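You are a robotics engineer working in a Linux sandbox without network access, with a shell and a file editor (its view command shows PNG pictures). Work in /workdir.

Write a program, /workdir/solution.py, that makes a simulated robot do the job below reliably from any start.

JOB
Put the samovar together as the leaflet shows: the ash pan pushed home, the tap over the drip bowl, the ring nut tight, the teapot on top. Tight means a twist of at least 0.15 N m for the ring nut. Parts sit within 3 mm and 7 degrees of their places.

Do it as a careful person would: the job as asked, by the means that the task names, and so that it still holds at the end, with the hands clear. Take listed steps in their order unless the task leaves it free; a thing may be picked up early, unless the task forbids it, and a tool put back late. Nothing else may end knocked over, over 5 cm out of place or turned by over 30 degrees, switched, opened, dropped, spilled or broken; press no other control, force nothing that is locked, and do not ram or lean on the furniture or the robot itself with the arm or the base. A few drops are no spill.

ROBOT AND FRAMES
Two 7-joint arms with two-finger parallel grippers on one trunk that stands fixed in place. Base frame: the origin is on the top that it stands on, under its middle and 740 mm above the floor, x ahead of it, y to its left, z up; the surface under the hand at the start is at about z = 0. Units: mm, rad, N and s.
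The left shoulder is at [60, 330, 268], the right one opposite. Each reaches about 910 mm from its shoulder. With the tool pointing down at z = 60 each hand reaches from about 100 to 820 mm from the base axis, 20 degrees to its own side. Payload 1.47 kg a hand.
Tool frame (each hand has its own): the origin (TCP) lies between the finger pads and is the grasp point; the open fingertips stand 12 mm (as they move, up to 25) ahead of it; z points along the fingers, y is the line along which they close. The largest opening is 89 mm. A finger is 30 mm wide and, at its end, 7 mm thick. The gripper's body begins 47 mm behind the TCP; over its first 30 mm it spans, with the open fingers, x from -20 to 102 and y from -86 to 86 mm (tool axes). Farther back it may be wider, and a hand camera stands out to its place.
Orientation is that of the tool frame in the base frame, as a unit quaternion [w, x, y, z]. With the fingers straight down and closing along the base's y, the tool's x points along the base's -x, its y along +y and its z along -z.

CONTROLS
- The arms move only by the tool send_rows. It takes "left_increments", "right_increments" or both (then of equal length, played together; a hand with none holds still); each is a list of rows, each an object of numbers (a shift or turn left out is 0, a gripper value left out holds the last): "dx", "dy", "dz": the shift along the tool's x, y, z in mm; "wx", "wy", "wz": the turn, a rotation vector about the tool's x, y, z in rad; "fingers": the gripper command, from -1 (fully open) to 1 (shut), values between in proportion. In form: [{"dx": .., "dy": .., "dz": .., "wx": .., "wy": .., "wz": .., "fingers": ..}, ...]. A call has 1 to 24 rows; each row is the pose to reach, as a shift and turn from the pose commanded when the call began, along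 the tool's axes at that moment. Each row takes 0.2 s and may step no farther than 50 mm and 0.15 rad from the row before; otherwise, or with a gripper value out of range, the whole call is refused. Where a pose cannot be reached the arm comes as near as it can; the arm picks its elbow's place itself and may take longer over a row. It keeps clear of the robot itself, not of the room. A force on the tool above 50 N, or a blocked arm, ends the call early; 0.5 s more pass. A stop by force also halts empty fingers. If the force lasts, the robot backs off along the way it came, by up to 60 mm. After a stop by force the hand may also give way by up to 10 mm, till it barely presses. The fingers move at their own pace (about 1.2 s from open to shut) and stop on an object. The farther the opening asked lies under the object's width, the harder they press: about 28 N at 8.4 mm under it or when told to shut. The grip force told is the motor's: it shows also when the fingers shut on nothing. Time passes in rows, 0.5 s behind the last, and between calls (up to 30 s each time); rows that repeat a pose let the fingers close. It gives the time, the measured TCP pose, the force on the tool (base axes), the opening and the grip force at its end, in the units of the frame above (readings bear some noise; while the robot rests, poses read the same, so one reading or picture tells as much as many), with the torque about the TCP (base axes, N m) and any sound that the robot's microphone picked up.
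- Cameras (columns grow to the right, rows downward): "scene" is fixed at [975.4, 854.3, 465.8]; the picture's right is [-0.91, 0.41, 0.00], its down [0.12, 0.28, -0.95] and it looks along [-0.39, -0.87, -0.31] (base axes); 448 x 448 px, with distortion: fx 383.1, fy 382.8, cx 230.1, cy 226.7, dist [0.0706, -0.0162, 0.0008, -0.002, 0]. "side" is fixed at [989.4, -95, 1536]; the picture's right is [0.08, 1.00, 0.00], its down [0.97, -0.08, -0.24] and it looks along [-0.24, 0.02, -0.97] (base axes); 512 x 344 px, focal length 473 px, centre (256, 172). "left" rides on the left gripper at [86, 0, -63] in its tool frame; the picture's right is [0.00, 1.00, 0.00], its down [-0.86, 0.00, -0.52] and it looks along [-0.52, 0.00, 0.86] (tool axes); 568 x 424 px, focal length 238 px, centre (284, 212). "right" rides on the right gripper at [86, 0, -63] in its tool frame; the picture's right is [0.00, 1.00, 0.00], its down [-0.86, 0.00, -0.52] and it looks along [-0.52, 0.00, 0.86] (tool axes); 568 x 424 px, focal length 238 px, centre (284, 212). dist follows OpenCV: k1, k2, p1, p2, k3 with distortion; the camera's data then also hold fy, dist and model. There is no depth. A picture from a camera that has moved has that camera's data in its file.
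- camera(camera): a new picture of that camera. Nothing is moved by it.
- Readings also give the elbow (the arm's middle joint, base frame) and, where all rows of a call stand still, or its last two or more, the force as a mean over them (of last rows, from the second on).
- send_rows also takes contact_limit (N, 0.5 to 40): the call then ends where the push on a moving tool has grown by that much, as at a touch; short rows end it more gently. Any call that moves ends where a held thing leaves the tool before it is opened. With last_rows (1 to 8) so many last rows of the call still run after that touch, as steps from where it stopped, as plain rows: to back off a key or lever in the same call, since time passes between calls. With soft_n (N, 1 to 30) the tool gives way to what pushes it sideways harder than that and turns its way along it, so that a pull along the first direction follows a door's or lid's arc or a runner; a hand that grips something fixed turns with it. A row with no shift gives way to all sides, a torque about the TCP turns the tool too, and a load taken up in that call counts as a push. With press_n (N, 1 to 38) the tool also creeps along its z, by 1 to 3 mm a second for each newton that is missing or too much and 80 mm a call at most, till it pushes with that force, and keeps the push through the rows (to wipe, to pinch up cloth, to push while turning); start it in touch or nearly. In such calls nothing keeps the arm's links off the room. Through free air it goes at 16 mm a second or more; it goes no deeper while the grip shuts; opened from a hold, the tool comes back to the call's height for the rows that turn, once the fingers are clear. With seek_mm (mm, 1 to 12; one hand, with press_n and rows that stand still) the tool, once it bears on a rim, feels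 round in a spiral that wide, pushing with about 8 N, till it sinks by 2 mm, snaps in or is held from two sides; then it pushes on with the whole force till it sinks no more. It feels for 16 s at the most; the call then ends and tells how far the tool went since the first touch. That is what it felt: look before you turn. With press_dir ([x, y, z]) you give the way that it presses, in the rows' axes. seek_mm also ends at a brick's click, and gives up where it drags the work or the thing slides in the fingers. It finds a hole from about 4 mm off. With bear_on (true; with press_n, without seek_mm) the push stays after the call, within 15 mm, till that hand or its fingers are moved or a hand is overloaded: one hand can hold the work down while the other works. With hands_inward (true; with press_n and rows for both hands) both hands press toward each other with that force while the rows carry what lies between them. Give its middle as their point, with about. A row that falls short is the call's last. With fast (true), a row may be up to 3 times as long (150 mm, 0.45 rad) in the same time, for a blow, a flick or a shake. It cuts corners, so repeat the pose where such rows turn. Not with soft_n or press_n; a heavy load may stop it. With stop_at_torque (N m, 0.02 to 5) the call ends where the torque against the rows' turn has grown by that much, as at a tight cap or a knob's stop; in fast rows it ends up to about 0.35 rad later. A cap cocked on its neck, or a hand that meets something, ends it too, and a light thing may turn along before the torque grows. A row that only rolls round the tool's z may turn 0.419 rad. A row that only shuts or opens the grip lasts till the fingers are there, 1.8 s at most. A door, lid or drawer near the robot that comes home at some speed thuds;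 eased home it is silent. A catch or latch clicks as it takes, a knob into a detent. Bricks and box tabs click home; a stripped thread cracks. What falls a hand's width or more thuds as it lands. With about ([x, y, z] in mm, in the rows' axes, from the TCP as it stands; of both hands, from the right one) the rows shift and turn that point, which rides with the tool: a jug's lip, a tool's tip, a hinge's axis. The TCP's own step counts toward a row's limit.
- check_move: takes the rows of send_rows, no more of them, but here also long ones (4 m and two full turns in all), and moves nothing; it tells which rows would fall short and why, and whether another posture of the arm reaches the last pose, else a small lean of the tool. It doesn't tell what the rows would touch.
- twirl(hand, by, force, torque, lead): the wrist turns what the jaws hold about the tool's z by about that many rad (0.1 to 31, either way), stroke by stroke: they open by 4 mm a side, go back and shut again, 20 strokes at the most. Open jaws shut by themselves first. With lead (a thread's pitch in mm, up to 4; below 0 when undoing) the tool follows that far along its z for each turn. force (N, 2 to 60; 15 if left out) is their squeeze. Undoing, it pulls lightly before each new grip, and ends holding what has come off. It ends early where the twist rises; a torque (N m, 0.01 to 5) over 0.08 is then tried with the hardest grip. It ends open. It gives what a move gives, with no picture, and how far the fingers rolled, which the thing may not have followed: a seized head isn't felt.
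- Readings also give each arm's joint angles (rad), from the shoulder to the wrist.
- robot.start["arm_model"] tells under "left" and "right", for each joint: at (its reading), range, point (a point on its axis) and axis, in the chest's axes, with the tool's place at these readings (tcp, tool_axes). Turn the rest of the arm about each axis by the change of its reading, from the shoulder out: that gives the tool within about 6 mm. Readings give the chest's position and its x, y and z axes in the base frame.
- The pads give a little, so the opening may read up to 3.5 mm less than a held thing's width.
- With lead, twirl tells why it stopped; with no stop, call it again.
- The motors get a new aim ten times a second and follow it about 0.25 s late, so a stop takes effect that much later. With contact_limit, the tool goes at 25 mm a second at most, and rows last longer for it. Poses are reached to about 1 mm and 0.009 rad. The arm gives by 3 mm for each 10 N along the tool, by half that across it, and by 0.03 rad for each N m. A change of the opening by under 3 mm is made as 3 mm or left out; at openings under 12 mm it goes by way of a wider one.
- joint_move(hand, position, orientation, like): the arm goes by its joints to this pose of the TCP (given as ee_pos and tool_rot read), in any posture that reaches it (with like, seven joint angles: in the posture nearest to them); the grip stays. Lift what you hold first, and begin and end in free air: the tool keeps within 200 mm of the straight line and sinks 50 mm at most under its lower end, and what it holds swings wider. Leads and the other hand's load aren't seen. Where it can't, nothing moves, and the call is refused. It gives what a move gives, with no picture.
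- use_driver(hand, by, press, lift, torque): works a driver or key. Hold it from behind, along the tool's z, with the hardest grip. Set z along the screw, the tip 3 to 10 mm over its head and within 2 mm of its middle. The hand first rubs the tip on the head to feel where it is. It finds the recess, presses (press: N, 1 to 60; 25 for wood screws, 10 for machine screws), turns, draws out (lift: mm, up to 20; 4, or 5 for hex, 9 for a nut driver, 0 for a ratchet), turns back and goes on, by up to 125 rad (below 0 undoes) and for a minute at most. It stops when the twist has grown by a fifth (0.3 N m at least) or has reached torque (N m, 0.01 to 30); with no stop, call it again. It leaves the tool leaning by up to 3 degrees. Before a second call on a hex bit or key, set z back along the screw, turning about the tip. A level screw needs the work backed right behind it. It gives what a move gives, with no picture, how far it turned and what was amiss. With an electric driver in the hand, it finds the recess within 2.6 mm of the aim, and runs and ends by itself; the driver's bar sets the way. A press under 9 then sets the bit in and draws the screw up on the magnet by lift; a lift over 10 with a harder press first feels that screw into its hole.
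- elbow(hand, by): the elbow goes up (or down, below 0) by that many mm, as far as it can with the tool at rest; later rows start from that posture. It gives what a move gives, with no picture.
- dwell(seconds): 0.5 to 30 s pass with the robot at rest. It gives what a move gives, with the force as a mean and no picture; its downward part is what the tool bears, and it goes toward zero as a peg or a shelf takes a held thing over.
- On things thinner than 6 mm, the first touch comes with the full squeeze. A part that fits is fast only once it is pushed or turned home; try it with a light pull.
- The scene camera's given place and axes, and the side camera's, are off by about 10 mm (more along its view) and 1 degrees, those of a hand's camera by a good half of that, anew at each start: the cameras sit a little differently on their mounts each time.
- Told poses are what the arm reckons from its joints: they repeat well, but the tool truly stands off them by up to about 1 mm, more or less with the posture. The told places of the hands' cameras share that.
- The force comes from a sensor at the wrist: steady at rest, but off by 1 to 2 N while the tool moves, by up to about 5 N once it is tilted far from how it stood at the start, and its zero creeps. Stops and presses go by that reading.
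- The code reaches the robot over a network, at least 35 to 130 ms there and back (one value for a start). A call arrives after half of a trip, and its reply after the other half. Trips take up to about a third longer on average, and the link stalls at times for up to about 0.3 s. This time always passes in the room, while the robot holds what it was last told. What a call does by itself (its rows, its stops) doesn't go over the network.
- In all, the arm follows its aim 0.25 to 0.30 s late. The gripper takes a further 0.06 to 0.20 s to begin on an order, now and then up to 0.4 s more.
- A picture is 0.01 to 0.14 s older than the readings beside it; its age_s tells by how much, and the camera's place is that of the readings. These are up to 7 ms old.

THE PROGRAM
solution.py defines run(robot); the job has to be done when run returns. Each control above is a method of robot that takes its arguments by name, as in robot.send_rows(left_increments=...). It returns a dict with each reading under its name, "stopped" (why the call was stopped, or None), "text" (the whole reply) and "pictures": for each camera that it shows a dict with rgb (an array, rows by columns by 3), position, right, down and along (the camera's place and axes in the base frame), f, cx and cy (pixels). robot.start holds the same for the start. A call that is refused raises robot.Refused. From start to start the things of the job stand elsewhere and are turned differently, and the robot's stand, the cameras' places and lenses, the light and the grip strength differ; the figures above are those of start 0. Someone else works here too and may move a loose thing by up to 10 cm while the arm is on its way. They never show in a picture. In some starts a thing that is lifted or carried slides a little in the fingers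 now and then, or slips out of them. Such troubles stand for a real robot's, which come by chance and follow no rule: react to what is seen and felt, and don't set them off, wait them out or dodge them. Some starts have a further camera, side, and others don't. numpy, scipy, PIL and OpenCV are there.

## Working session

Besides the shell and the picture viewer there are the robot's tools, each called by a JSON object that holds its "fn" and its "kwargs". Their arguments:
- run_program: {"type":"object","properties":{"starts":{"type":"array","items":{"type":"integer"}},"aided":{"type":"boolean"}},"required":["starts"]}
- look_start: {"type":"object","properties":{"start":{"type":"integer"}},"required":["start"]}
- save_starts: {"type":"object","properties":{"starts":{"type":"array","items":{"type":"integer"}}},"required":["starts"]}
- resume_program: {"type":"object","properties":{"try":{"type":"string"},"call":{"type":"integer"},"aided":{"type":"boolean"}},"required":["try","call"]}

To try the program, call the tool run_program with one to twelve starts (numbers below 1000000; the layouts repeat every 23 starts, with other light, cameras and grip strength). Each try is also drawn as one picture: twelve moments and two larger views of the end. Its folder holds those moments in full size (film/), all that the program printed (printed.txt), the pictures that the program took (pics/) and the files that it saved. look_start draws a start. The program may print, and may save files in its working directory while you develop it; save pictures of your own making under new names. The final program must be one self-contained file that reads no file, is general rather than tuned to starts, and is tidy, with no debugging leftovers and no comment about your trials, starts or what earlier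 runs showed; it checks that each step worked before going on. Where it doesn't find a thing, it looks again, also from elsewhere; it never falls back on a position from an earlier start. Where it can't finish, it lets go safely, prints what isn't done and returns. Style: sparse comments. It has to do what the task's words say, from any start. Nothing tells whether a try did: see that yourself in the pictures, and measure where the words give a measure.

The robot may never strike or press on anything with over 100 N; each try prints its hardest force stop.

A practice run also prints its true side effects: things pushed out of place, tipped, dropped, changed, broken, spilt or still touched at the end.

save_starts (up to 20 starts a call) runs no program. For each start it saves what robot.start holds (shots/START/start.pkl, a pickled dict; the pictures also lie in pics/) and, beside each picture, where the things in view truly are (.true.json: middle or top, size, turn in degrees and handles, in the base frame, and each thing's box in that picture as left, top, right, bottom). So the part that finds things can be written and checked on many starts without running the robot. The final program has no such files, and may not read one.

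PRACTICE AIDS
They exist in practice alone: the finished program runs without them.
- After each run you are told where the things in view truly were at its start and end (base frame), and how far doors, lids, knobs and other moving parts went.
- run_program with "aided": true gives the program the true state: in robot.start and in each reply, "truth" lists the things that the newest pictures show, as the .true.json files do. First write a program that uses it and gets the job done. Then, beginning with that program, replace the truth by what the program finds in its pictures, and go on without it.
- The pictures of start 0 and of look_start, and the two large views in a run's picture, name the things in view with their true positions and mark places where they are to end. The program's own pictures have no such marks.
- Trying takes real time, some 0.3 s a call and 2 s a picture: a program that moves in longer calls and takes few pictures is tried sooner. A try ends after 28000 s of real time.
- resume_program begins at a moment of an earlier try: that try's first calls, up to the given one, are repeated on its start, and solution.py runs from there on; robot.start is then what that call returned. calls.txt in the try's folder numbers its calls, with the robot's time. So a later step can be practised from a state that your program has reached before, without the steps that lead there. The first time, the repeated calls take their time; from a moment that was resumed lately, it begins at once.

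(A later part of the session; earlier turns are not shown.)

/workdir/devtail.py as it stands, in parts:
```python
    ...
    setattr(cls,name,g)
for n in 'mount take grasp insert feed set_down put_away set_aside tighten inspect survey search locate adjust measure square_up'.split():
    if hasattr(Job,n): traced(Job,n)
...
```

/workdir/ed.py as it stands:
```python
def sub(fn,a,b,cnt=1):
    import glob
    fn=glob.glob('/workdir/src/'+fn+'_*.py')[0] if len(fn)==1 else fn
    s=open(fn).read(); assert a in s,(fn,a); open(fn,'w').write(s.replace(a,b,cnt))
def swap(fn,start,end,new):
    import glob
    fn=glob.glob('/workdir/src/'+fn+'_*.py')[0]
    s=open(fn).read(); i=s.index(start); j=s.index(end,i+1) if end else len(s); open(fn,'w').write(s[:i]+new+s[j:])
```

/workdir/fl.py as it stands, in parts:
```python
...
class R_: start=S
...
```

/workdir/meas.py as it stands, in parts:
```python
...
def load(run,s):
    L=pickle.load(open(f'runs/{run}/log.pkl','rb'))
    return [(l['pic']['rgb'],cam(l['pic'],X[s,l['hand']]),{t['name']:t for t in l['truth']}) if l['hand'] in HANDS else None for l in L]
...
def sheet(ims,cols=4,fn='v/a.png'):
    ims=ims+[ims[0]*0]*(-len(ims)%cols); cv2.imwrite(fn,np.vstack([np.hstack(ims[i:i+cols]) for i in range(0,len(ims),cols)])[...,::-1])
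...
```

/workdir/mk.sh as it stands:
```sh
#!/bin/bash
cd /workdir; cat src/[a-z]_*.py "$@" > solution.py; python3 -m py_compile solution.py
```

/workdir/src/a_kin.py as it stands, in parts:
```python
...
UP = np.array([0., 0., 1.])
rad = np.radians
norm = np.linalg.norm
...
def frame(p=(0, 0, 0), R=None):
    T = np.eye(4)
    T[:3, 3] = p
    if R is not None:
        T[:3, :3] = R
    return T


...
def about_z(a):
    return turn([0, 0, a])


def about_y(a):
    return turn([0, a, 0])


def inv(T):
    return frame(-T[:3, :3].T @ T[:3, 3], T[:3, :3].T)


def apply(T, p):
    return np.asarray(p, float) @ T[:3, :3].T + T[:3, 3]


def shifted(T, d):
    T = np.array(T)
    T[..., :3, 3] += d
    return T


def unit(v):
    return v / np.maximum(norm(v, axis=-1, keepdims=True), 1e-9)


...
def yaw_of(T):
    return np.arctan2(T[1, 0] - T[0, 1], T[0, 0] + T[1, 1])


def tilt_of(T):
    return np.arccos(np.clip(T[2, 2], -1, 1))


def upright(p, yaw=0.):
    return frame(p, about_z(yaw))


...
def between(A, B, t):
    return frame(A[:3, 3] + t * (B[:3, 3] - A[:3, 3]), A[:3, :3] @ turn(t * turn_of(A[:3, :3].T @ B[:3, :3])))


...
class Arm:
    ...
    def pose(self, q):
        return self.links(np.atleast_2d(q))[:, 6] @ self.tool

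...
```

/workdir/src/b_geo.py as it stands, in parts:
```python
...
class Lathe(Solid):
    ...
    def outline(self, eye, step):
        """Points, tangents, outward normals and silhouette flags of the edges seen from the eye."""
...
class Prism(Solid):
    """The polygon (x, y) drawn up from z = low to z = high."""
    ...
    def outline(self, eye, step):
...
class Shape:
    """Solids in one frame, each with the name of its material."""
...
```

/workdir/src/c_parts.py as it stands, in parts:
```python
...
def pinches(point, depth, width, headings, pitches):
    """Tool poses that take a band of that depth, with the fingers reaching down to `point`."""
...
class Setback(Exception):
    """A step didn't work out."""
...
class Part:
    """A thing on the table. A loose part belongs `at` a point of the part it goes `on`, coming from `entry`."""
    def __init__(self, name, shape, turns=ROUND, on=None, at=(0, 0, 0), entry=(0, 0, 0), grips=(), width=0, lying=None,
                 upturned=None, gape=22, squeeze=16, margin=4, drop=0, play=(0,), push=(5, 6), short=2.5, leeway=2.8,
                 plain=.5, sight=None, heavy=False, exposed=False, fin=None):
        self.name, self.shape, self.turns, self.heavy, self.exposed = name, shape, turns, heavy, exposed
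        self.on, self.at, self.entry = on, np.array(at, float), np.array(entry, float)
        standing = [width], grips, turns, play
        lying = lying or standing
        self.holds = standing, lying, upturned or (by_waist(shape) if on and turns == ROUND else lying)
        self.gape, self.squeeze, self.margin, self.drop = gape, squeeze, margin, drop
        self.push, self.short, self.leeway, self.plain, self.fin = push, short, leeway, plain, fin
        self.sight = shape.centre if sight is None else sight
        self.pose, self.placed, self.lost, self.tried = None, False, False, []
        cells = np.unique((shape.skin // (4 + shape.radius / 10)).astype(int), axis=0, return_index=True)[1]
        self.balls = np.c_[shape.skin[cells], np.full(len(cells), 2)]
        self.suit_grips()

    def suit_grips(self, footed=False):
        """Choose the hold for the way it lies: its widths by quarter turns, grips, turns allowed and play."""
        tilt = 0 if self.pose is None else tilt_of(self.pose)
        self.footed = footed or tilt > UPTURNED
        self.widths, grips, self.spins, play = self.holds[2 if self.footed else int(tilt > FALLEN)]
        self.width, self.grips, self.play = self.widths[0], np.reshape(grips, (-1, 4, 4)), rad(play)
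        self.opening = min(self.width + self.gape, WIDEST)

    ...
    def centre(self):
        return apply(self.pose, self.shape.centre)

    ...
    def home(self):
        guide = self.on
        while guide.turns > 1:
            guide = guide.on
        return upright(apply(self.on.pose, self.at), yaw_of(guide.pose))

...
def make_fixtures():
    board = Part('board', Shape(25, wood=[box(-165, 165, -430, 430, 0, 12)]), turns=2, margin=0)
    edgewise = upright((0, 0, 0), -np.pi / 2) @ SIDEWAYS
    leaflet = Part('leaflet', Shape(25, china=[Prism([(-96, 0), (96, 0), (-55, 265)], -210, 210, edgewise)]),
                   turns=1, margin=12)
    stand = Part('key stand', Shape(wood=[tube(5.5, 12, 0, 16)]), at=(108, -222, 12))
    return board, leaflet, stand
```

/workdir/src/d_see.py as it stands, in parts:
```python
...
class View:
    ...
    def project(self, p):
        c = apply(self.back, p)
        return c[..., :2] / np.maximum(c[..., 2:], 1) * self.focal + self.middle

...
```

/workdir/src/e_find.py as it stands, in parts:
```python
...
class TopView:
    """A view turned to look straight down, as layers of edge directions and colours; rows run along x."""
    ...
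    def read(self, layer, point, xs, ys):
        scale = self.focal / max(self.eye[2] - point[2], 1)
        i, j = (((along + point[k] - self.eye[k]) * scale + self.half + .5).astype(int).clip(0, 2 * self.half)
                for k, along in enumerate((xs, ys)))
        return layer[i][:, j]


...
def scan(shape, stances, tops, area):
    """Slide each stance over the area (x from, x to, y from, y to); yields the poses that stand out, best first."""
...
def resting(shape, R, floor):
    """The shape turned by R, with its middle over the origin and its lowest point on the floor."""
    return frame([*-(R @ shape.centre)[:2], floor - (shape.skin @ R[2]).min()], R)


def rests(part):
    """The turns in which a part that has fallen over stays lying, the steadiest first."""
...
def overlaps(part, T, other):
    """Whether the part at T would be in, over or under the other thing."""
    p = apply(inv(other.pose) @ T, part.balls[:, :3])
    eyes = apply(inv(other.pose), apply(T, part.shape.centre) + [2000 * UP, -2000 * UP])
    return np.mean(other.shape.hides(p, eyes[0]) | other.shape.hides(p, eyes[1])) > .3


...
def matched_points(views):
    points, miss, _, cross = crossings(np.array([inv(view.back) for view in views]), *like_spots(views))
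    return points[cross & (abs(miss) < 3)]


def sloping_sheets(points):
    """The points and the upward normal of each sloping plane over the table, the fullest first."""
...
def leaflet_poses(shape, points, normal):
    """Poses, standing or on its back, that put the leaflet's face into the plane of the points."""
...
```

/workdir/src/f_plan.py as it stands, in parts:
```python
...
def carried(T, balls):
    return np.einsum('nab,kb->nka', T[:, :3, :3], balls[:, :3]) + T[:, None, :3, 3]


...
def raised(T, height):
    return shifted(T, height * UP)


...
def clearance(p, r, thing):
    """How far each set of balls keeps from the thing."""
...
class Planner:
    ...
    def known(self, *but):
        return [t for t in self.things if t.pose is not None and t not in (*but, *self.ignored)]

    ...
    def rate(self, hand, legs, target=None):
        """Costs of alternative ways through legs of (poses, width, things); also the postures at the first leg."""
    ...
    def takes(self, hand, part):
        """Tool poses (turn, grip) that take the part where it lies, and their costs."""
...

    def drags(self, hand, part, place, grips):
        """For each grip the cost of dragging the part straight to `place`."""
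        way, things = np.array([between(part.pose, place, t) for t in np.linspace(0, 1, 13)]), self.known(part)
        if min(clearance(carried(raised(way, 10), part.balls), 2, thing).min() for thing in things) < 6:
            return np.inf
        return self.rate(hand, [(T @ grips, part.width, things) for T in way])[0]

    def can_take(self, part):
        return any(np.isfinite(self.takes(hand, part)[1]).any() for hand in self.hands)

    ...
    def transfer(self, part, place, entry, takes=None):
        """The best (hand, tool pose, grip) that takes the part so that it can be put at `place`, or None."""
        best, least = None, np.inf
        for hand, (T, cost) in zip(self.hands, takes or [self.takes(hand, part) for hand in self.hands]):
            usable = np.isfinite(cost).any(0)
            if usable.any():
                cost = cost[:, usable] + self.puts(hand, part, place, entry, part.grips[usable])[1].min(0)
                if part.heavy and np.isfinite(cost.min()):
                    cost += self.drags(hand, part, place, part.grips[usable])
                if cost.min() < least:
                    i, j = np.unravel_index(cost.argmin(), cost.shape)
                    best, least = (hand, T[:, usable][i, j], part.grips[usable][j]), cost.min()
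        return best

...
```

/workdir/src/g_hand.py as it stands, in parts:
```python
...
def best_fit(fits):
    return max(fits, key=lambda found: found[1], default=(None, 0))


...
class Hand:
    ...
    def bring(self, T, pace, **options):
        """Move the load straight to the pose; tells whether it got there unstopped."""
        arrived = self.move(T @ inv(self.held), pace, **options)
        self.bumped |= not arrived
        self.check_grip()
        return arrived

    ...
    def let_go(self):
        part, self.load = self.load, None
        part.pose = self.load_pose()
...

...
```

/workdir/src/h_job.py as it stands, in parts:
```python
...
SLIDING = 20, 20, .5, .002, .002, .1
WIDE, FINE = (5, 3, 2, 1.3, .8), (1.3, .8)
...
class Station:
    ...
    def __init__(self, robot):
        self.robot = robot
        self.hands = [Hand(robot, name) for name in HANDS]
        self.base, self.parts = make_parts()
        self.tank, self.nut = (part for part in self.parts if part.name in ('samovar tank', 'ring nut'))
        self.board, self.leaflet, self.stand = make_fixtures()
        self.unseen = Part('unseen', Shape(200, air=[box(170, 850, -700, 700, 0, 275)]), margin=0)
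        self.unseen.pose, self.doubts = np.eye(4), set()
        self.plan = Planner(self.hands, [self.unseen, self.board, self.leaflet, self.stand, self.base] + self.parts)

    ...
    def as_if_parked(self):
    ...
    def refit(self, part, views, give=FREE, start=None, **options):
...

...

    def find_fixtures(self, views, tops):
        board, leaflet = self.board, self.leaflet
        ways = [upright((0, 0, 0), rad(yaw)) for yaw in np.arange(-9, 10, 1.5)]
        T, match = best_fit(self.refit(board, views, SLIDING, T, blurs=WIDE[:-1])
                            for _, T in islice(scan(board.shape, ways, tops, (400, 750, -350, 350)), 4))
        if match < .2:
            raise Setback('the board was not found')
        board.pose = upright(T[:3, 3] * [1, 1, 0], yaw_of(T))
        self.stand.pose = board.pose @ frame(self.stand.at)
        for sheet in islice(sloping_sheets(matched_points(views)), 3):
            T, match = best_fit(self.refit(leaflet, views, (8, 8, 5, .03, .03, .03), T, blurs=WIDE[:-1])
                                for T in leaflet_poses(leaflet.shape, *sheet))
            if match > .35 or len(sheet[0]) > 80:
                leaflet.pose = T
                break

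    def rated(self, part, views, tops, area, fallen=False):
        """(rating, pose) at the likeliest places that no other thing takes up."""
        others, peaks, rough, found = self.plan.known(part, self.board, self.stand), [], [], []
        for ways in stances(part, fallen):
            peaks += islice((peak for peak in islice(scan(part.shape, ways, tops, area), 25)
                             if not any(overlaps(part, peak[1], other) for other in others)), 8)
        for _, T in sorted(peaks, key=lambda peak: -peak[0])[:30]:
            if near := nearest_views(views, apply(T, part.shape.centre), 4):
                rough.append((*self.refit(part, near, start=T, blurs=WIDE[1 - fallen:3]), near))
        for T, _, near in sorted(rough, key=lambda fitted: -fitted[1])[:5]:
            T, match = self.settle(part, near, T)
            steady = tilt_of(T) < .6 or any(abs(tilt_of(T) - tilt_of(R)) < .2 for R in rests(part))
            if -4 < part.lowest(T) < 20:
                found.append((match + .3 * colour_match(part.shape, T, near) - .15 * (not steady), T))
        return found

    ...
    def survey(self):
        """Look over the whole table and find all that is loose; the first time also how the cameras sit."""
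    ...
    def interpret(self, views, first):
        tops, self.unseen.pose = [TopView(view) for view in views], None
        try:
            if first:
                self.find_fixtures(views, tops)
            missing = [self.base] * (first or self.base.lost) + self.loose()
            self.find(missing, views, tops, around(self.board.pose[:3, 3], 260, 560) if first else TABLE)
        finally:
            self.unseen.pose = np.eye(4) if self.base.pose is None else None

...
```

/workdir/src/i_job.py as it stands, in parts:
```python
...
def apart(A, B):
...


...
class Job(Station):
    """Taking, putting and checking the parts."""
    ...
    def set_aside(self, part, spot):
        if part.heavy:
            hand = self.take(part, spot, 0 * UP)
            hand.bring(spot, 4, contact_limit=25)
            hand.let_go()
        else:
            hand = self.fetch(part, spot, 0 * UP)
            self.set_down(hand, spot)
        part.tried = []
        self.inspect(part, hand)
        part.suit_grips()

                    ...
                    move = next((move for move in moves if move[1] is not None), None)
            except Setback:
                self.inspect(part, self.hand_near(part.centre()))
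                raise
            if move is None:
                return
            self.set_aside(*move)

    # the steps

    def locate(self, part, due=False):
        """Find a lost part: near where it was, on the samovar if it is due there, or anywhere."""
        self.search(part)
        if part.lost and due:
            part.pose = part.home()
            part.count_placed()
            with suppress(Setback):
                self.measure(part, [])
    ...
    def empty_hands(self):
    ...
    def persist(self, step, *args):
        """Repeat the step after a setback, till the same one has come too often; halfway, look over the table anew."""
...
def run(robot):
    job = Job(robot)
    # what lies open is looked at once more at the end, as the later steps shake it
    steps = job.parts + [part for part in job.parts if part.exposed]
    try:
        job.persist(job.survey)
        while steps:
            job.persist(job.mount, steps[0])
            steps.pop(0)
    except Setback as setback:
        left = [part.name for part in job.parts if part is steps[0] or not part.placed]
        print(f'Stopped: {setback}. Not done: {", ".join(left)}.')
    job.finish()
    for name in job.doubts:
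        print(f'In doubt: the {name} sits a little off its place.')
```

View /workdir/v/a.png

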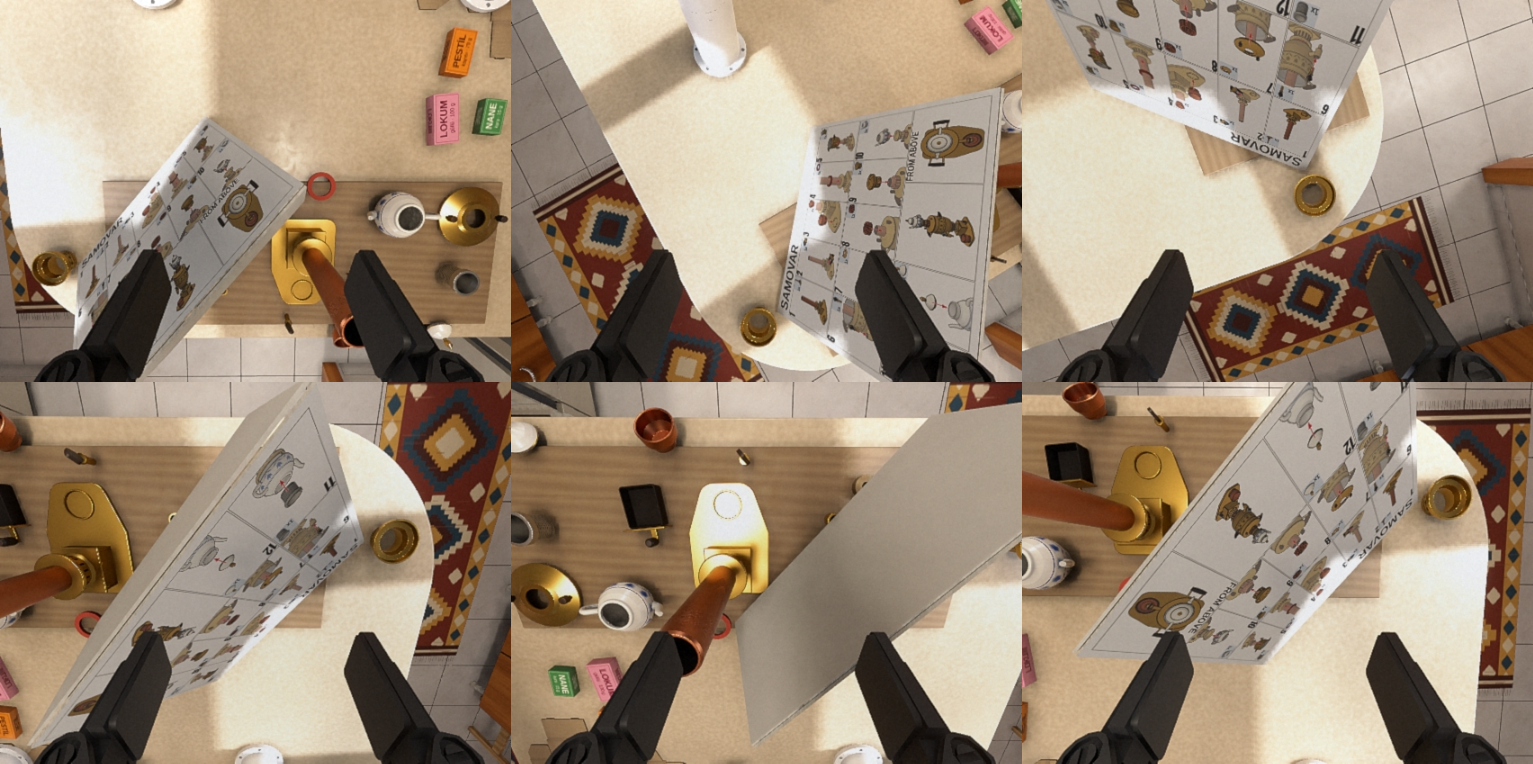

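```bash
cd /workdir; export OMP_NUM_THREADS=1 OPENBLAS_NUM_THREADS=1; cat src/d_see.py | sed -n 60,135p; sed -n 95,192p src/b_geo.py; cat > t3.py <<'E'
exec(open('fl.py').read().split("if __name__")[0])
views,poses,T=survey('009_start1014'); job=Job(R_); job.unseen.pose=None
job.find_fixtures(views,[TopView(v) for v in views]); L=job.leaflet
print(L.pose,apply(L.pose,[0,0,132.5]),np.degrees(tilt_of(L.pose)),apply(L.pose,[[96,-210,0],[96,210,0],[-96,-210,0],[-96,210,0],[-55,-210,265],[-55,210,265]]),job.refit(L,views)[1])
ims=[]
for v in [views[i] for i in (7,8,9,11,12,13)]:
    im=v.raw.copy(); p,t,w=L.shape.outline(apply(inv(L.pose),v.eye),8)
    for q in v.project(apply(L.pose,p)): cv2.circle(im,tuple(np.int32(q).clip(-999,999).tolist()),1,(255,0,0),-1)
    ims.append(cv2.resize(im,None,fx=.9,fy=.9))
sheet(ims,3); pickle.dump(L.pose,open('lpose.pkl','wb'))
E
python3 t3.py
```

```text
        self.eye, self.back = pose[:3, 3], inv(pose)
        self.focal, self.middle = picture['f'], np.array([picture['cx'], picture['cy']]) - .5
        self.rgb, rgb = picture['rgb'], blur(picture['rgb'].astype(np.float32), .6)
        self.open = np.zeros(rgb.shape[:2], np.uint8)
        self.open[3:-3, 3:-3] = 255
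        for corners in cover:
            cv2.fillConvexPoly(self.open, cv2.convexHull(self.project(corners).round().astype(np.int32)), 0)
        self.open = cv2.erode(self.open, np.ones((5, 5)))
        self.tensor, self.load = edge_tensor(rgb, self.open > 0), []

    def colours(self, p):
        return sample(blur(self.rgb.astype(np.float32), .6), self.project(p))

    def project(self, p):
        c = apply(self.back, p)
        return c[..., :2] / np.maximum(c[..., 2:], 1) * self.focal + self.middle

    def features(self):
        """Sight lines to distinctive spots, in the camera's axes, and what these look like."""
        spots, looks = cv2.SIFT_create(900, contrastThreshold=.015).detectAndCompute(self.rgb[..., 1], self.open)
        u = (np.reshape([spot.pt for spot in spots], (-1, 2)) - self.middle) / self.focal
        return unit(np.c_[u, np.ones(len(u))]), looks

    def shows(self, p):
        return (sample(self.open, self.project(p)) == 255) & (apply(self.back, p)[..., 2] > 10)

    def edges(self, p, tangent, blurred):
        """For model edge points: image normals, offsets to the picture's edges and how sure these are."""
        u = self.project(p)
        n = across(u, self.project(p + .1 * tangent))
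        steps = int(5 * blurred) + 4
        offset = np.arange(-steps, steps + 1) * .5
        e = contrast(sample(self.tensor, u[:, None] + offset[:, None] * n[:, None]), n[:, None])
        before, here, after = e[:, :-2], e[:, 1:-1], e[:, 2:]
        offset = offset[1:-1] + .25 * ((after - before) / np.maximum(2 * here - before - after, 1e-6)).clip(-1, 1)
        pull = ((here > before) & (here >= after)) * edginess(here) * np.exp(-.5 * (offset / blurred) ** 2)
        share = pull ** 2 / ((pull ** 2).sum(1, keepdims=True) + 1e-9)
        return n, (share * offset).sum(1), pull.max(1)

    def outline(self, shape, T, others=()):
        step = np.clip(3 * norm(apply(T, shape.centre) - self.eye) / self.focal, 1.5, 6)
        p, tangent, weight = shape.outline(apply(inv(T), self.eye), step)
        p, tangent = apply(T, p), tangent @ T[:3, :3].T
        seen = self.shows(p)
        for other, pose in [*others, *self.load]:
            back = inv(pose)
            seen[seen] = ~other.hides(apply(back, p[seen] + .6 * unit(self.eye - p[seen])), apply(back, self.eye))
        return p[seen], tangent[seen], weight[seen]


def fit(bodies, views, others, give, blurs=(3, 2, 1.3, .8), focus=None):
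    """The rigid motion, expected within `give`, that lays (shape, pose) pairs on the edges seen; and the match."""
    pivot = apply(bodies[0][1], bodies[0][0].centre) if focus is None else focus
    M, stiff, match = np.eye(4), 1 / np.square(give), 0
    for blurred in blurs:
        moved, back = [(shape, M @ T) for shape, T in bodies], inv(M)
        outlines = [[np.concatenate(a) for a in zip(*(view.outline(*body, others + moved[:k] + moved[k + 1:])
                                                      for k, body in enumerate(moved)))] for view in views]
        for _ in range(4):
            centre, since = apply(M, pivot), M @ back
            H, b, found, total = np.diag(stiff), -stiff * np.r_[centre - pivot, turn_of(M[:3, :3])], 0, 5
            for view, (p, tangent, weight) in zip(views, outlines):
                if len(p):
                    p = apply(since, p)
                    if focus is not None:
                        weight = weight * 2 / (1 + (norm(p - centre, axis=1) / 35) ** 2)
                    n, offset, sure = view.edges(p, tangent @ since[:3, :3].T, blurred)
                    c = apply(view.back, p)
                    g = np.c_[n, -(n * c[:, :2]).sum(1) / c[:, 2]] * view.focal / c[:, 2:] @ view.back[:3, :3]
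                    J = np.c_[g, np.cross(p - centre, g)]
                    w = weight * sure / (2 * blurred ** 2 + 2)
                    H, b = H + J.T * w @ J, b + J.T @ (w * offset)
                    found, total = found + weight @ sure, total + weight.sum()
            step = 1.3 * np.linalg.solve(H, b)
            M, match = frame(centre + step[:3], turn(step[3:])) @ frame(-centre) @ M, found / total
    return M, match

    def __init__(self, polygon, low, high, place=None, drawn=True):
        super().__init__(polygon, place, drawn)
        self.low, self.high = low, high
        self.bounds = np.array([[*self.a.min(0), low], [*self.a.max(0), high]])

    def distance(self, p):
        d = np.c_[self.flat_distance(p[:, :2]), np.maximum(self.low - p[:, 2], p[:, 2] - self.high)]
        return norm(np.maximum(d, 0), axis=1) + np.minimum(d.max(1), 0)

    def hits(self, p, ray):
        n = np.r_[np.c_[self.normal, 0 * self.length], [UP, -UP]]
        room = np.r_[(self.normal * self.a).sum(1), self.high, -self.low] - p @ n.T
        rate = ray @ n.T + 1e-9
        t = room / rate
        return np.where(rate < 0, t, 0).max(1) < np.minimum(np.where(rate > 0, t, 1).min(1), 1)

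    def outline(self, eye, step):
        for a, d, n, m, sharp, size in zip(self.a, self.d, self.normal, self.before, self.sharp, self.length):
            faces = n @ (eye[:2] - a) > 0
            t = spread(size, step)[:, None]
            for z, up in ((self.low, -1), (self.high, 1)) if size > step / 2 else ():
                yield (np.c_[a + t * d, z + 0 * t], np.r_[d / size, 0] + 0 * t, np.r_[n, up] * .7 + 0 * t,
                       np.full(len(t), faces != (up * (eye[2] - z) > 0)))
            rim = faces != (m @ (eye[:2] - a) > 0)
            if (sharp or rim) and self.high - self.low > step / 2:
                t = spread(self.high - self.low, step)[:, None]
                yield (np.c_[a + 0 * t, self.low + t * (self.high - self.low)], UP + 0 * t,
                       np.r_[unit(n + m), 0] + 0 * t, np.full(len(t), rim))

    def surface(self, step):
        for a, d, n, size in zip(self.a, self.d, self.normal, self.length):
            t = spread(size, step)[:, None]
            for z in self.low + (self.high - self.low) * spread(self.high - self.low, step):
                yield np.c_[a + t * d, z + 0 * t], np.r_[n, 0] + 0 * t
        low, span = self.a.min(0), np.ptp(self.a, axis=0)
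        grid = np.stack(np.meshgrid(spread(span[0], step), spread(span[1], step)), -1).reshape(-1, 2) * span + low
        grid = grid[self.flat_distance(grid) < 0]
        for z, up in ((self.low, -UP), (self.high, UP)):
            yield np.c_[grid, np.full(len(grid), z)], np.tile(up, (len(grid), 1))


def box(x0, x1, y0, y1, z0, z1, drawn=True):
    return Prism([(x0, y0), (x1, y0), (x1, y1), (x0, y1)], z0, z1, drawn=drawn)


def tube(inner, outer, low, high, x=0, y=0, drawn=True):
    return Lathe([(inner, low), (outer, low), (outer, high), (inner, high)], frame([x, y, 0]), drawn)


def rod(a, b, r0, r1=None, drawn=True):
    """A round bar; only its long sides count as edges."""
    d = np.subtract(b, a, dtype=float)
    place = frame(a, Rotation.align_vectors([d], [UP])[0].as_matrix())
    bar = Lathe([(0, 0), (r0, 0), (r1 or r0, norm(d)), (0, norm(d))], place, drawn)
    bar.sharp[:] = False
    return bar


class Shape:
    """Solids in one frame, each with the name of its material."""

    def __init__(self, step=5, **by_material):
        self.solids = [s for group in by_material.values() for s in group]
        skin = [(apply(s.place, p), n @ s.place[:3, :3].T, np.full(len(p), name))
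                for name, group in by_material.items() for s in group for p, n in s.surface(step)]
        self.skin, self.facing, self.material = map(np.concatenate, zip(*skin))
        self.bounds = np.array([self.skin.min(0) - 3, self.skin.max(0) + 3])
        self.centre = self.bounds.mean(0)
        self.radius = norm(self.skin - self.centre, axis=1).max() + 3

    def distance(self, p, reach):
        """The signed distance of each point, or its reach where it lies farther off."""
        found = np.array(reach, float)
        for s in self.solids:
            q = apply(s.back, p)
            near = within(q, s.bounds, found.clip(0))
            if near.any():
                found[near] = np.minimum(found[near], s.distance(q[near]))
        return found

    def hides(self, p, eye):
        hidden = np.zeros(len(p), bool)
        ray = eye - p
        t = np.clip(((self.centre - p) * ray).sum(1) / (ray * ray).sum(1), 0, 1)
        near = norm(p + t[:, None] * ray - self.centre, axis=1) < self.radius
        for s in self.solids if near.any() else ():
            q = apply(s.back, p[near])
            hidden[near] |= s.hits(q, apply(s.back, eye) - q)
        return hidden

    def outline(self, eye, step):
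        """The edge points that the shape itself doesn't hide, with tangents and weights."""
        found = [(apply(s.place, p), t @ s.place[:3, :3].T, n @ s.place[:3, :3].T, rim)
                 for s in self.solids if s.drawn for p, t, n, rim in s.outline(apply(s.back, eye), step)]
        p, t, n, rim = map(np.concatenate, zip(*found))
        seen = ~self.hides(p + .4 * n, eye)
        return p[seen], t[seen], np.where(rim[seen], 1, .6)
[[  -0.2   -0.8   -0.6  636.2]
 [  -0.2    0.7   -0.7 -192.5]
 [   0.9   -0.    -0.3  150.4]
 [   0.     0.     0.     1. ]] [ 555.4 -288.5  107.9] 108.71119820165754 [[ 771.4 -350.6  250.7]
 [ 454.5  -75.6  231.8]
 [ 818.  -309.4   69.1]
 [ 501.1  -34.4   50.1]
 [ 646.4 -510.3   22.8]
 [ 329.5 -235.3    3.9]] 0.4701126589391265
```

View /workdir/v/a.png

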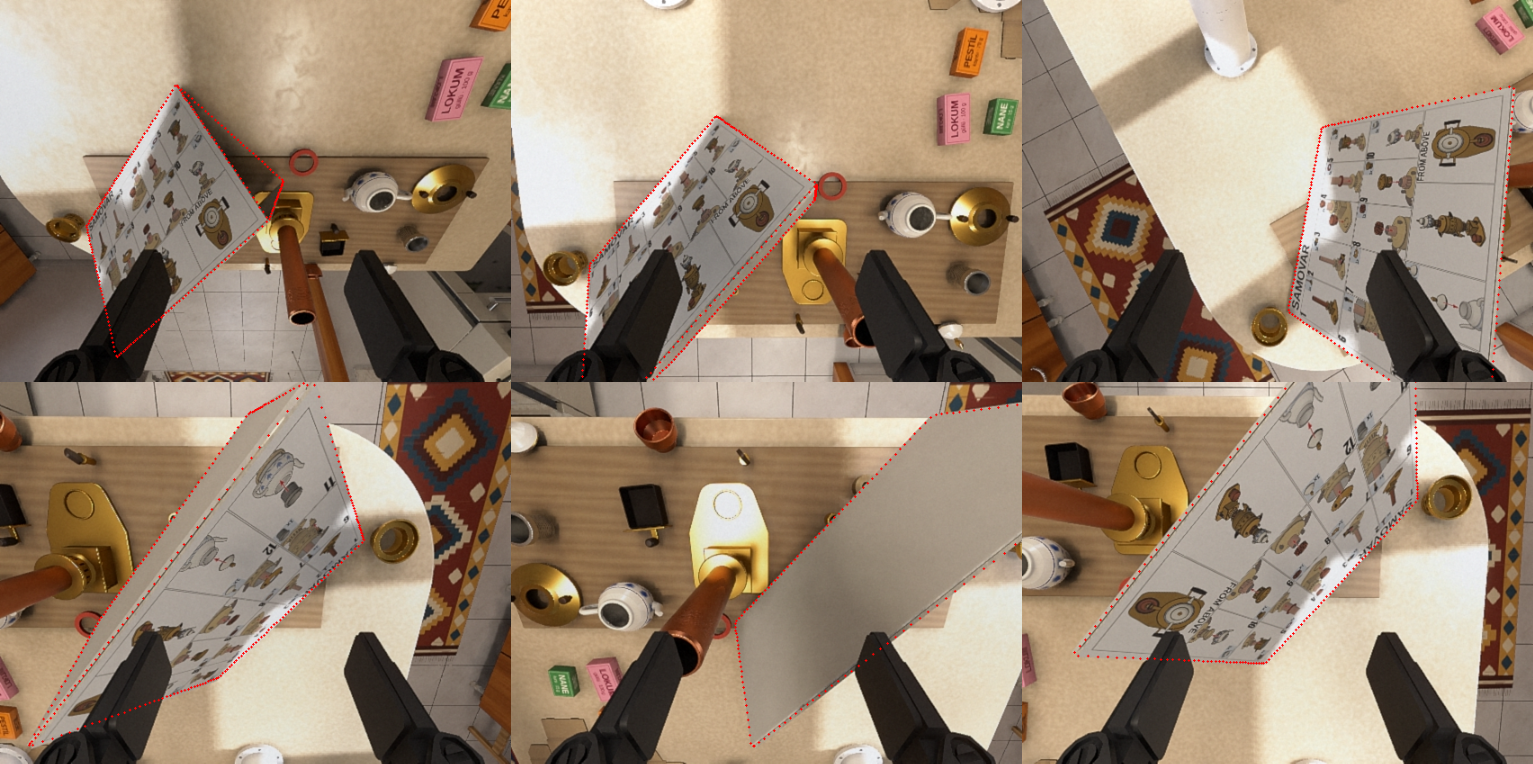

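```bash
cd /workdir; export OMP_NUM_THREADS=1 OPENBLAS_NUM_THREADS=1; cat > e1.py <<'E'
from ed import *
sub('c',"""    leaflet = Part('leaflet', Shape(25, china=[Prism([(-96, 0), (96, 0), (-55, 265)], -210, 210, edgewise)]),
                   turns=1, margin=12)
""","""    ridge = frame((96, 0, 0), about_y(rad(120))) @ pinches((0, 0, -50), 5, 58, (90, -90), [0])
    leaflet = Part('leaflet', Shape(25, china=[Prism([(-96, 0), (96, 0), (-55, 265)], -210, 210, edgewise)]),
                   turns=1, margin=12, grips=ridge, width=58, gape=30, squeeze=30)
""")
E
python3 e1.py; cat > t3.py <<'E'
exec(open('fl.py').read().split("if __name__")[0])
views,poses,T=survey('009_start1014'); job=Job(R_); job.unseen.pose=None
for t in job.plan.things: t.pose=poses.get(t.name)
job.tank.pose=job.nut.pose=None
L=job.leaflet; L.pose=pickle.load(open('lpose.pkl','rb')); L.suit_grips()
print([round(np.degrees(tilt_of(R))) for R in rests(L)],L.shape.radius,len(L.balls))
with job.as_if_parked():
    for h in job.hands:
        T,c=job.plan.takes(h,L); print(h.name,c,T[0,:,:3,3],T[0,:,:3,2]*10)
        for z in (100,150,200,250): print(z,job.plan.rate(h,[(T[0],58,[]),(raised(T[0],z),58,[])])[0])
E
python3 t3.py; python3 - <<'E'
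import json,glob
for s in range(23):
    for f in glob.glob(f'/workdir/shots/{s}/**/*.true.json',recursive=True):
        d=json.load(open(f)); d=d if isinstance(d,list) else d.get('things',d.get('truth'))
        t=[x for x in d if x['name']=='samovar leaflet']
        if t: print(s,t[0]['centre'],t[0]['yaw'],t[0].get('tilt'),end=' | '); break
E
```

```text
[120, 99, 90, 90] 257.4457006720832 404
left [[inf inf]] [[ 610.2 -218.2  213. ]
 [ 610.2 -218.2  213. ]] [[-0.9 -1.8 -9.8]
 [-0.9 -1.8 -9.8]]
100 [inf inf]
150 [inf inf]
200 [inf inf]
250 [inf inf]
right [[25.  24.9]] [[ 610.2 -218.2  213. ]
 [ 610.2 -218.2  213. ]] [[-0.9 -1.8 -9.8]
 [-0.9 -1.8 -9.8]]
100 [0.1 0.1]
150 [0.4 0.4]
200 [inf inf]
250 [inf inf]
0 [284.0, -315.0, 133.0] 95.0 0 | 1 [259.0, -346.0, 133.0] 85.0 0 | 2 [556.0, -287.0, 108.0] 139.0 108 | 3 [255.0, -368.0, 133.0] 95.0 0 | 4 [235.0, -323.0, 133.0] 87.0 0 | 5 [236.0, -51.0, 133.0] 98.0 0 | 6 [226.0, -349.0, 133.0] 91.0 0 | 7 [253.0, -379.0, 133.0] 80.0 0 | 8 [234.0, -371.0, 133.0] 89.0 0 | 9 [312.0, -492.0, 81.0] 82.0 101 | 10 [260.0, -435.0, 133.0] 90.0 0 | 11 [234.0, -416.0, 133.0] 92.0 0 | 12 [236.0, -348.0, 133.0] 85.0 0 | 13 [266.0, -423.0, 133.0] 96.0 0 | 14 [234.0, -317.0, 133.0] 90.0 0 | 15 [231.0, -420.0, 133.0] 86.0 0 | 16 [234.0, -330.0, 133.0] 92.0 0 | 17 [262.0, -331.0, 133.0] 85.0 0 | 18 [263.0, -353.0, 133.0] 90.0 0 | 19 [246.0, -425.0, 133.0] 89.0 0 | 20 [231.0, -317.0, 133.0] 93.0 0 | 21 [294.0, -431.0, 133.0] 92.0 0 | 22 [256.0, -383.0, 133.0] 100.0 0 | 
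```

```bash
cd /workdir; export OMP_NUM_THREADS=1 OPENBLAS_NUM_THREADS=1; cat > e1.py <<'E'
from ed import *
sub('c',"turns=1, margin=12, grips=ridge, width=58, gape=30, squeeze=30)","turns=1, margin=12, grips=ridge, width=58, gape=30, squeeze=30, bulky=True)")
import re,glob
for f in glob.glob('src/*.py'):
    s=open(f).read(); open(f,'w').write(s.replace('heavy','bulky'))
sub('c',"self.pose, self.placed, self.lost, self.tried = None, False, False, []","self.pose, self.placed, self.lost, self.tried, self.lift = None, False, False, [], 0")
swap('f',"    def drags(","    def can_take",'''    def hauls(self, hand, part, place, grips):
        """For each grip the cost of taking a bulky part straight to `place`, as high as it is to be lifted."""
        way = raised(np.array([between(part.pose, place, t) for t in np.linspace(0, 1, 13)]), part.lift)
        things, swept = self.known(part), carried(np.r_[raised(way, 10), [raised(place, 30)] if part.lift else way[:0]], part.balls)
        if min(clearance(swept, 2, thing).min() for thing in things) < 6:
            return np.inf
        return self.rate(hand, [(T @ grips, part.width, things) for T in way])[0]

''')
sub('f',"self.drags(","self.hauls(")
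sub('i',"""            hand.bring(spot, 4, contact_limit=25)
            hand.let_go()
""","""            if part.lift:
                hand.bring(raised(part.pose, part.lift), 8, contact_limit=25)
                hand.bring(raised(spot, part.lift), 8, contact_limit=15)
            hand.bring(spot, 4, contact_limit=4 if part.lift else 25)
            hand.let_go()
""")
sub('i',"""    # the steps
""",'''    def move_leaflet(self, goal, shifts, lift):
        """Carry the fallen leaflet by its ridge to the goal, or to the first free place that far beside it."""
        leaflet, leaflet.lift = self.leaflet, lift
        self.empty_hands()
        if leaflet.lost:
            self.survey()
        heading = np.arctan2(-goal[0, 1], goal[1, 1])
        tent = resting(leaflet.shape, about_z(heading) @ about_y(-rad(99)), 0)
        spots = (shifted(tent, apply(goal, leaflet.shape.centre) * [1, 1, 0] + shift) for shift in shifts)
        with self.as_if_parked():
            spot = next((T for T in spots if self.plan.transfer(leaflet, T, 0 * UP)), None)
        if spot is None:
            raise Setback('the leaflet cannot be moved')
        if norm((leaflet.centre() - apply(spot, leaflet.shape.centre))[:2]) > 20:
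            self.set_aside(leaflet, spot)

    def uncover(self):
        """If the leaflet has fallen over parts on the board, lay it beside the board; returns where it was."""
        leaflet, was = self.leaflet, self.leaflet.pose
        if was is None or not any(part.lost for part in self.parts) or not overlaps(leaflet, was, self.board):
            return None
        x = self.board.pose[0, 3] - 315
        beside = resting(leaflet.shape, about_z(np.pi * (was[1, 1] < 0)) @ about_y(-rad(99)), 0)
        self.persist(self.move_leaflet, shifted(beside, [x, leaflet.centre()[1], 0]),
                     [(0, y, 0) for y in (0, -50, 50, -100, 100)], 150)
        self.survey()
        return was

    def put_back(self, was):
        away = unit((apply(was, self.leaflet.shape.centre) - self.base.pose[:3, 3]) * [1, 1, 0])
        self.persist(self.move_leaflet, was, [d * away for d in (15, 25, 35, 45)], 50)

    # the steps
''')
swap('h',"    def find_fixtures","    def rated",'''    def find_board(self, views, tops):
        board, ways = self.board, [upright((0, 0, 0), rad(yaw)) for yaw in np.arange(-9, 10, 1.5)]
        T, match = best_fit(self.refit(board, views, SLIDING, T, blurs=WIDE[:-1])
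                            for _, T in islice(scan(board.shape, ways, tops, (400, 750, -350, 350)), 4))
        if match < .2:
            raise Setback('the board was not found')
        board.pose = upright(T[:3, 3] * [1, 1, 0], yaw_of(T))
        self.stand.pose = board.pose @ frame(self.stand.at)

    def find_leaflet(self, views):
        leaflet = self.leaflet
        for sheet in islice(sloping_sheets(matched_points(views)), 3):
            T, match = best_fit(self.refit(leaflet, views, (8, 8, 5, .03, .03, .03), T, blurs=WIDE[:-1])
                                for T in leaflet_poses(leaflet.shape, *sheet))
            if match > .35 or len(sheet[0]) > 80:
                leaflet.pose, leaflet.lost = T, False
                break

''')
sub('h',"""                self.find_fixtures(views, tops)
""","""                self.find_board(views, tops)
            if first or self.leaflet.lost:
                self.find_leaflet(views)
""")
E
python3 e1.py; grep -n find_fixtures *.py | grep -v solution; cat > t3.py <<'E'
exec(open('fl.py').read().split("if __name__")[0])
views,poses,T=survey('009_start1014'); job=Job(R_); job.unseen.pose=None
for t in job.plan.things: t.pose=poses.get(t.name)
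job.stand.pose=job.board.pose@frame(job.stand.at)
job.tank.pose=job.nut.pose=None; job.tank.lost=True
L=job.leaflet; L.pose=pickle.load(open('lpose.pkl','rb')); L.suit_grips()
def sa(s,p,T): print('move to',apply(T,p.shape.centre),apply(T,[[96,-210,0],[96,210,0],[-96,-210,0],[-96,210,0],[-55,-210,265],[-55,210,265]])); p.pose=raised(T,6)
Job.set_aside=sa; Job.survey=lambda s:None
was=job.uncover(); print(was is not None)
for p in job.parts: p.pose=p.home(); p.placed=True
job.put_back(was); print(apart(L.pose,was))
E
python3 t3.py
```

```text
e1.py:60:swap('h',"    def find_fixtures","    def rated",'''    def find_board(self, views, tops):
e1.py:79:sub('h',"""                self.find_fixtures(views, tops)
move to [ 315.  -284.1   73.7] [[ 425.1 -494.1  190.6]
 [ 425.1  -74.1  190.6]
 [ 455.1 -494.1    0.9]
 [ 455.1  -74.1    0.9]
 [ 186.9 -494.1   -0. ]
 [ 186.9  -74.1   -0. ]]
True
move to [ 557.  -298.9   73.7] [[ 787.7 -353.4  190.6]
 [ 470.5  -78.1  190.6]
 [ 807.4 -330.7    0.9]
 [ 490.2  -55.4    0.9]
 [ 631.6 -533.2   -0. ]
 [ 314.4 -257.9   -0. ]]
(np.float64(50.1860291450648), np.float64(0.17572394547005243))
```

```bash
cd /workdir; export OMP_NUM_THREADS=1 OPENBLAS_NUM_THREADS=1; cat > e1.py <<'E'
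from ed import *
swap('i',"    def uncover(self):","    # the steps",'''    def uncover(self):
        """If the leaflet has fallen over parts on the board, lay it beside the board."""
        leaflet, T = self.leaflet, self.leaflet.pose
        if T is not None and any(part.lost for part in self.parts) and overlaps(leaflet, T, self.board):
            self.borrowed = T
            beside = resting(leaflet.shape, about_z(np.pi * (T[1, 1] < 0)) @ about_y(-rad(99)), 0)
            beside = shifted(beside, [self.board.pose[0, 3] - 315, leaflet.centre()[1], 0])
            self.persist(self.move_leaflet, beside, [(0, y, 0) for y in (0, -50, 50, -100, 100)], 150)
            self.survey()

    def put_back(self):
        if self.borrowed is not None:
            away = unit((apply(self.borrowed, self.leaflet.shape.centre) - self.base.pose[:3, 3]) * [1, 1, 0])
            self.persist(self.move_leaflet, self.borrowed, [d * away for d in (12, 20, 30, 40)], 50)
            self.borrowed = None

''')
sub('h',"self.unseen.pose, self.doubts = np.eye(4), set()","self.unseen.pose, self.doubts, self.borrowed = np.eye(4), set(), None")
sub('i',"""        job.persist(job.survey)
""","""        job.persist(job.survey)
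        job.uncover()
""")
sub('i',"""            steps.pop(0)
""","""            steps.pop(0)
        job.put_back()
""")
sub('i',"""if part is steps[0] or not part.placed]
""","""if part in steps[:1] or not part.placed]
        left += ['putting the leaflet back'] * (job.borrowed is not None)
""")
E
python3 e1.py; sed -i "s/'mount take/'move_leaflet mount take/" devtail.py; ./mk.sh devtail.py
```

```text
(no output)
```

{"fn": "run_program", "kwargs": {"starts": [8006], "aided": true}}

```text
start 8006: the program ran to its end; ended at 221 s after 101 calls; force stops 0; side effects: none; picture: runs/027_start8006/film.png
truly, at the start (base frame, mm): samovar base middle [643.0, -25.0, 140.0], turned 90.0 degrees; ash pan middle [686.0, 110.0, 29.0], turned -174.0 degrees; drip bowl middle [808.0, 73.0, 23.0], turned 170.0 degrees; sealing ring middle [475.0, 10.0, 16.0], turned -103.0 degrees; samovar tank middle [612.0, -225.0, 71.0], turned 113.0 degrees; tap key middle [771.0, -57.0, 38.0], turned 41.0 degrees; tank lid middle [540.0, 330.0, 27.0], turned 90.0 degrees; samovar crown middle [647.0, -555.0, 20.0], turned 109.0 degrees; small teapot middle [530.0, 161.0, 45.0], turned 90.0 degrees; tea infuser middle [669.0, 301.0, 35.0], turned -65.0 degrees; teapot lid middle [811.0, 294.0, 28.0], turned -62.0 degrees; ring nut middle [694.0, -345.0, 21.0], turned -95.0 degrees; samovar leaflet middle [556.0, -287.0, 108.0], turned 139.0 degrees; turkish delight box middle [336.0, 260.0, 11.0], turned -174.0 degrees; fruit leather pack middle [205.0, 280.0, 9.0], turned 172.0 degrees; dried mint box middle [330.0, 360.0, 9.0], turned 175.0 degrees
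truly, at the end (base frame, mm): samovar base middle [643.0, -25.0, 140.0], turned 90.0 degrees; ash pan middle [686.0, 110.0, 29.0], turned -174.0 degrees; drip bowl middle [808.0, 73.0, 23.0], turned 170.0 degrees; sealing ring middle [475.0, 10.0, 16.0], turned -103.0 degrees; samovar tank middle [610.0, -227.0, 71.0], turned 114.0 degrees; tap key middle [771.0, -57.0, 38.0], turned 41.0 degrees; tank lid middle [540.0, 330.0, 27.0], turned 90.0 degrees; samovar crown middle [647.0, -555.0, 20.0], turned 109.0 degrees; small teapot middle [530.0, 161.0, 45.0], turned 90.0 degrees; tea infuser middle [669.0, 301.0, 35.0], turned -65.0 degrees; teapot lid middle [811.0, 294.0, 28.0], turned -62.0 degrees; ring nut middle [694.0, -345.0, 21.0], turned -95.0 degrees; samovar leaflet middle [549.0, -286.0, 108.0], turned 139.0 degrees
Stopped: no clear way for the arm. Not done: ash pan, drip bowl, sealing ring, samovar tank, tap key, tank lid, ring nut, crown, teapot, infuser, teapot lid, putting the leaflet back.
```

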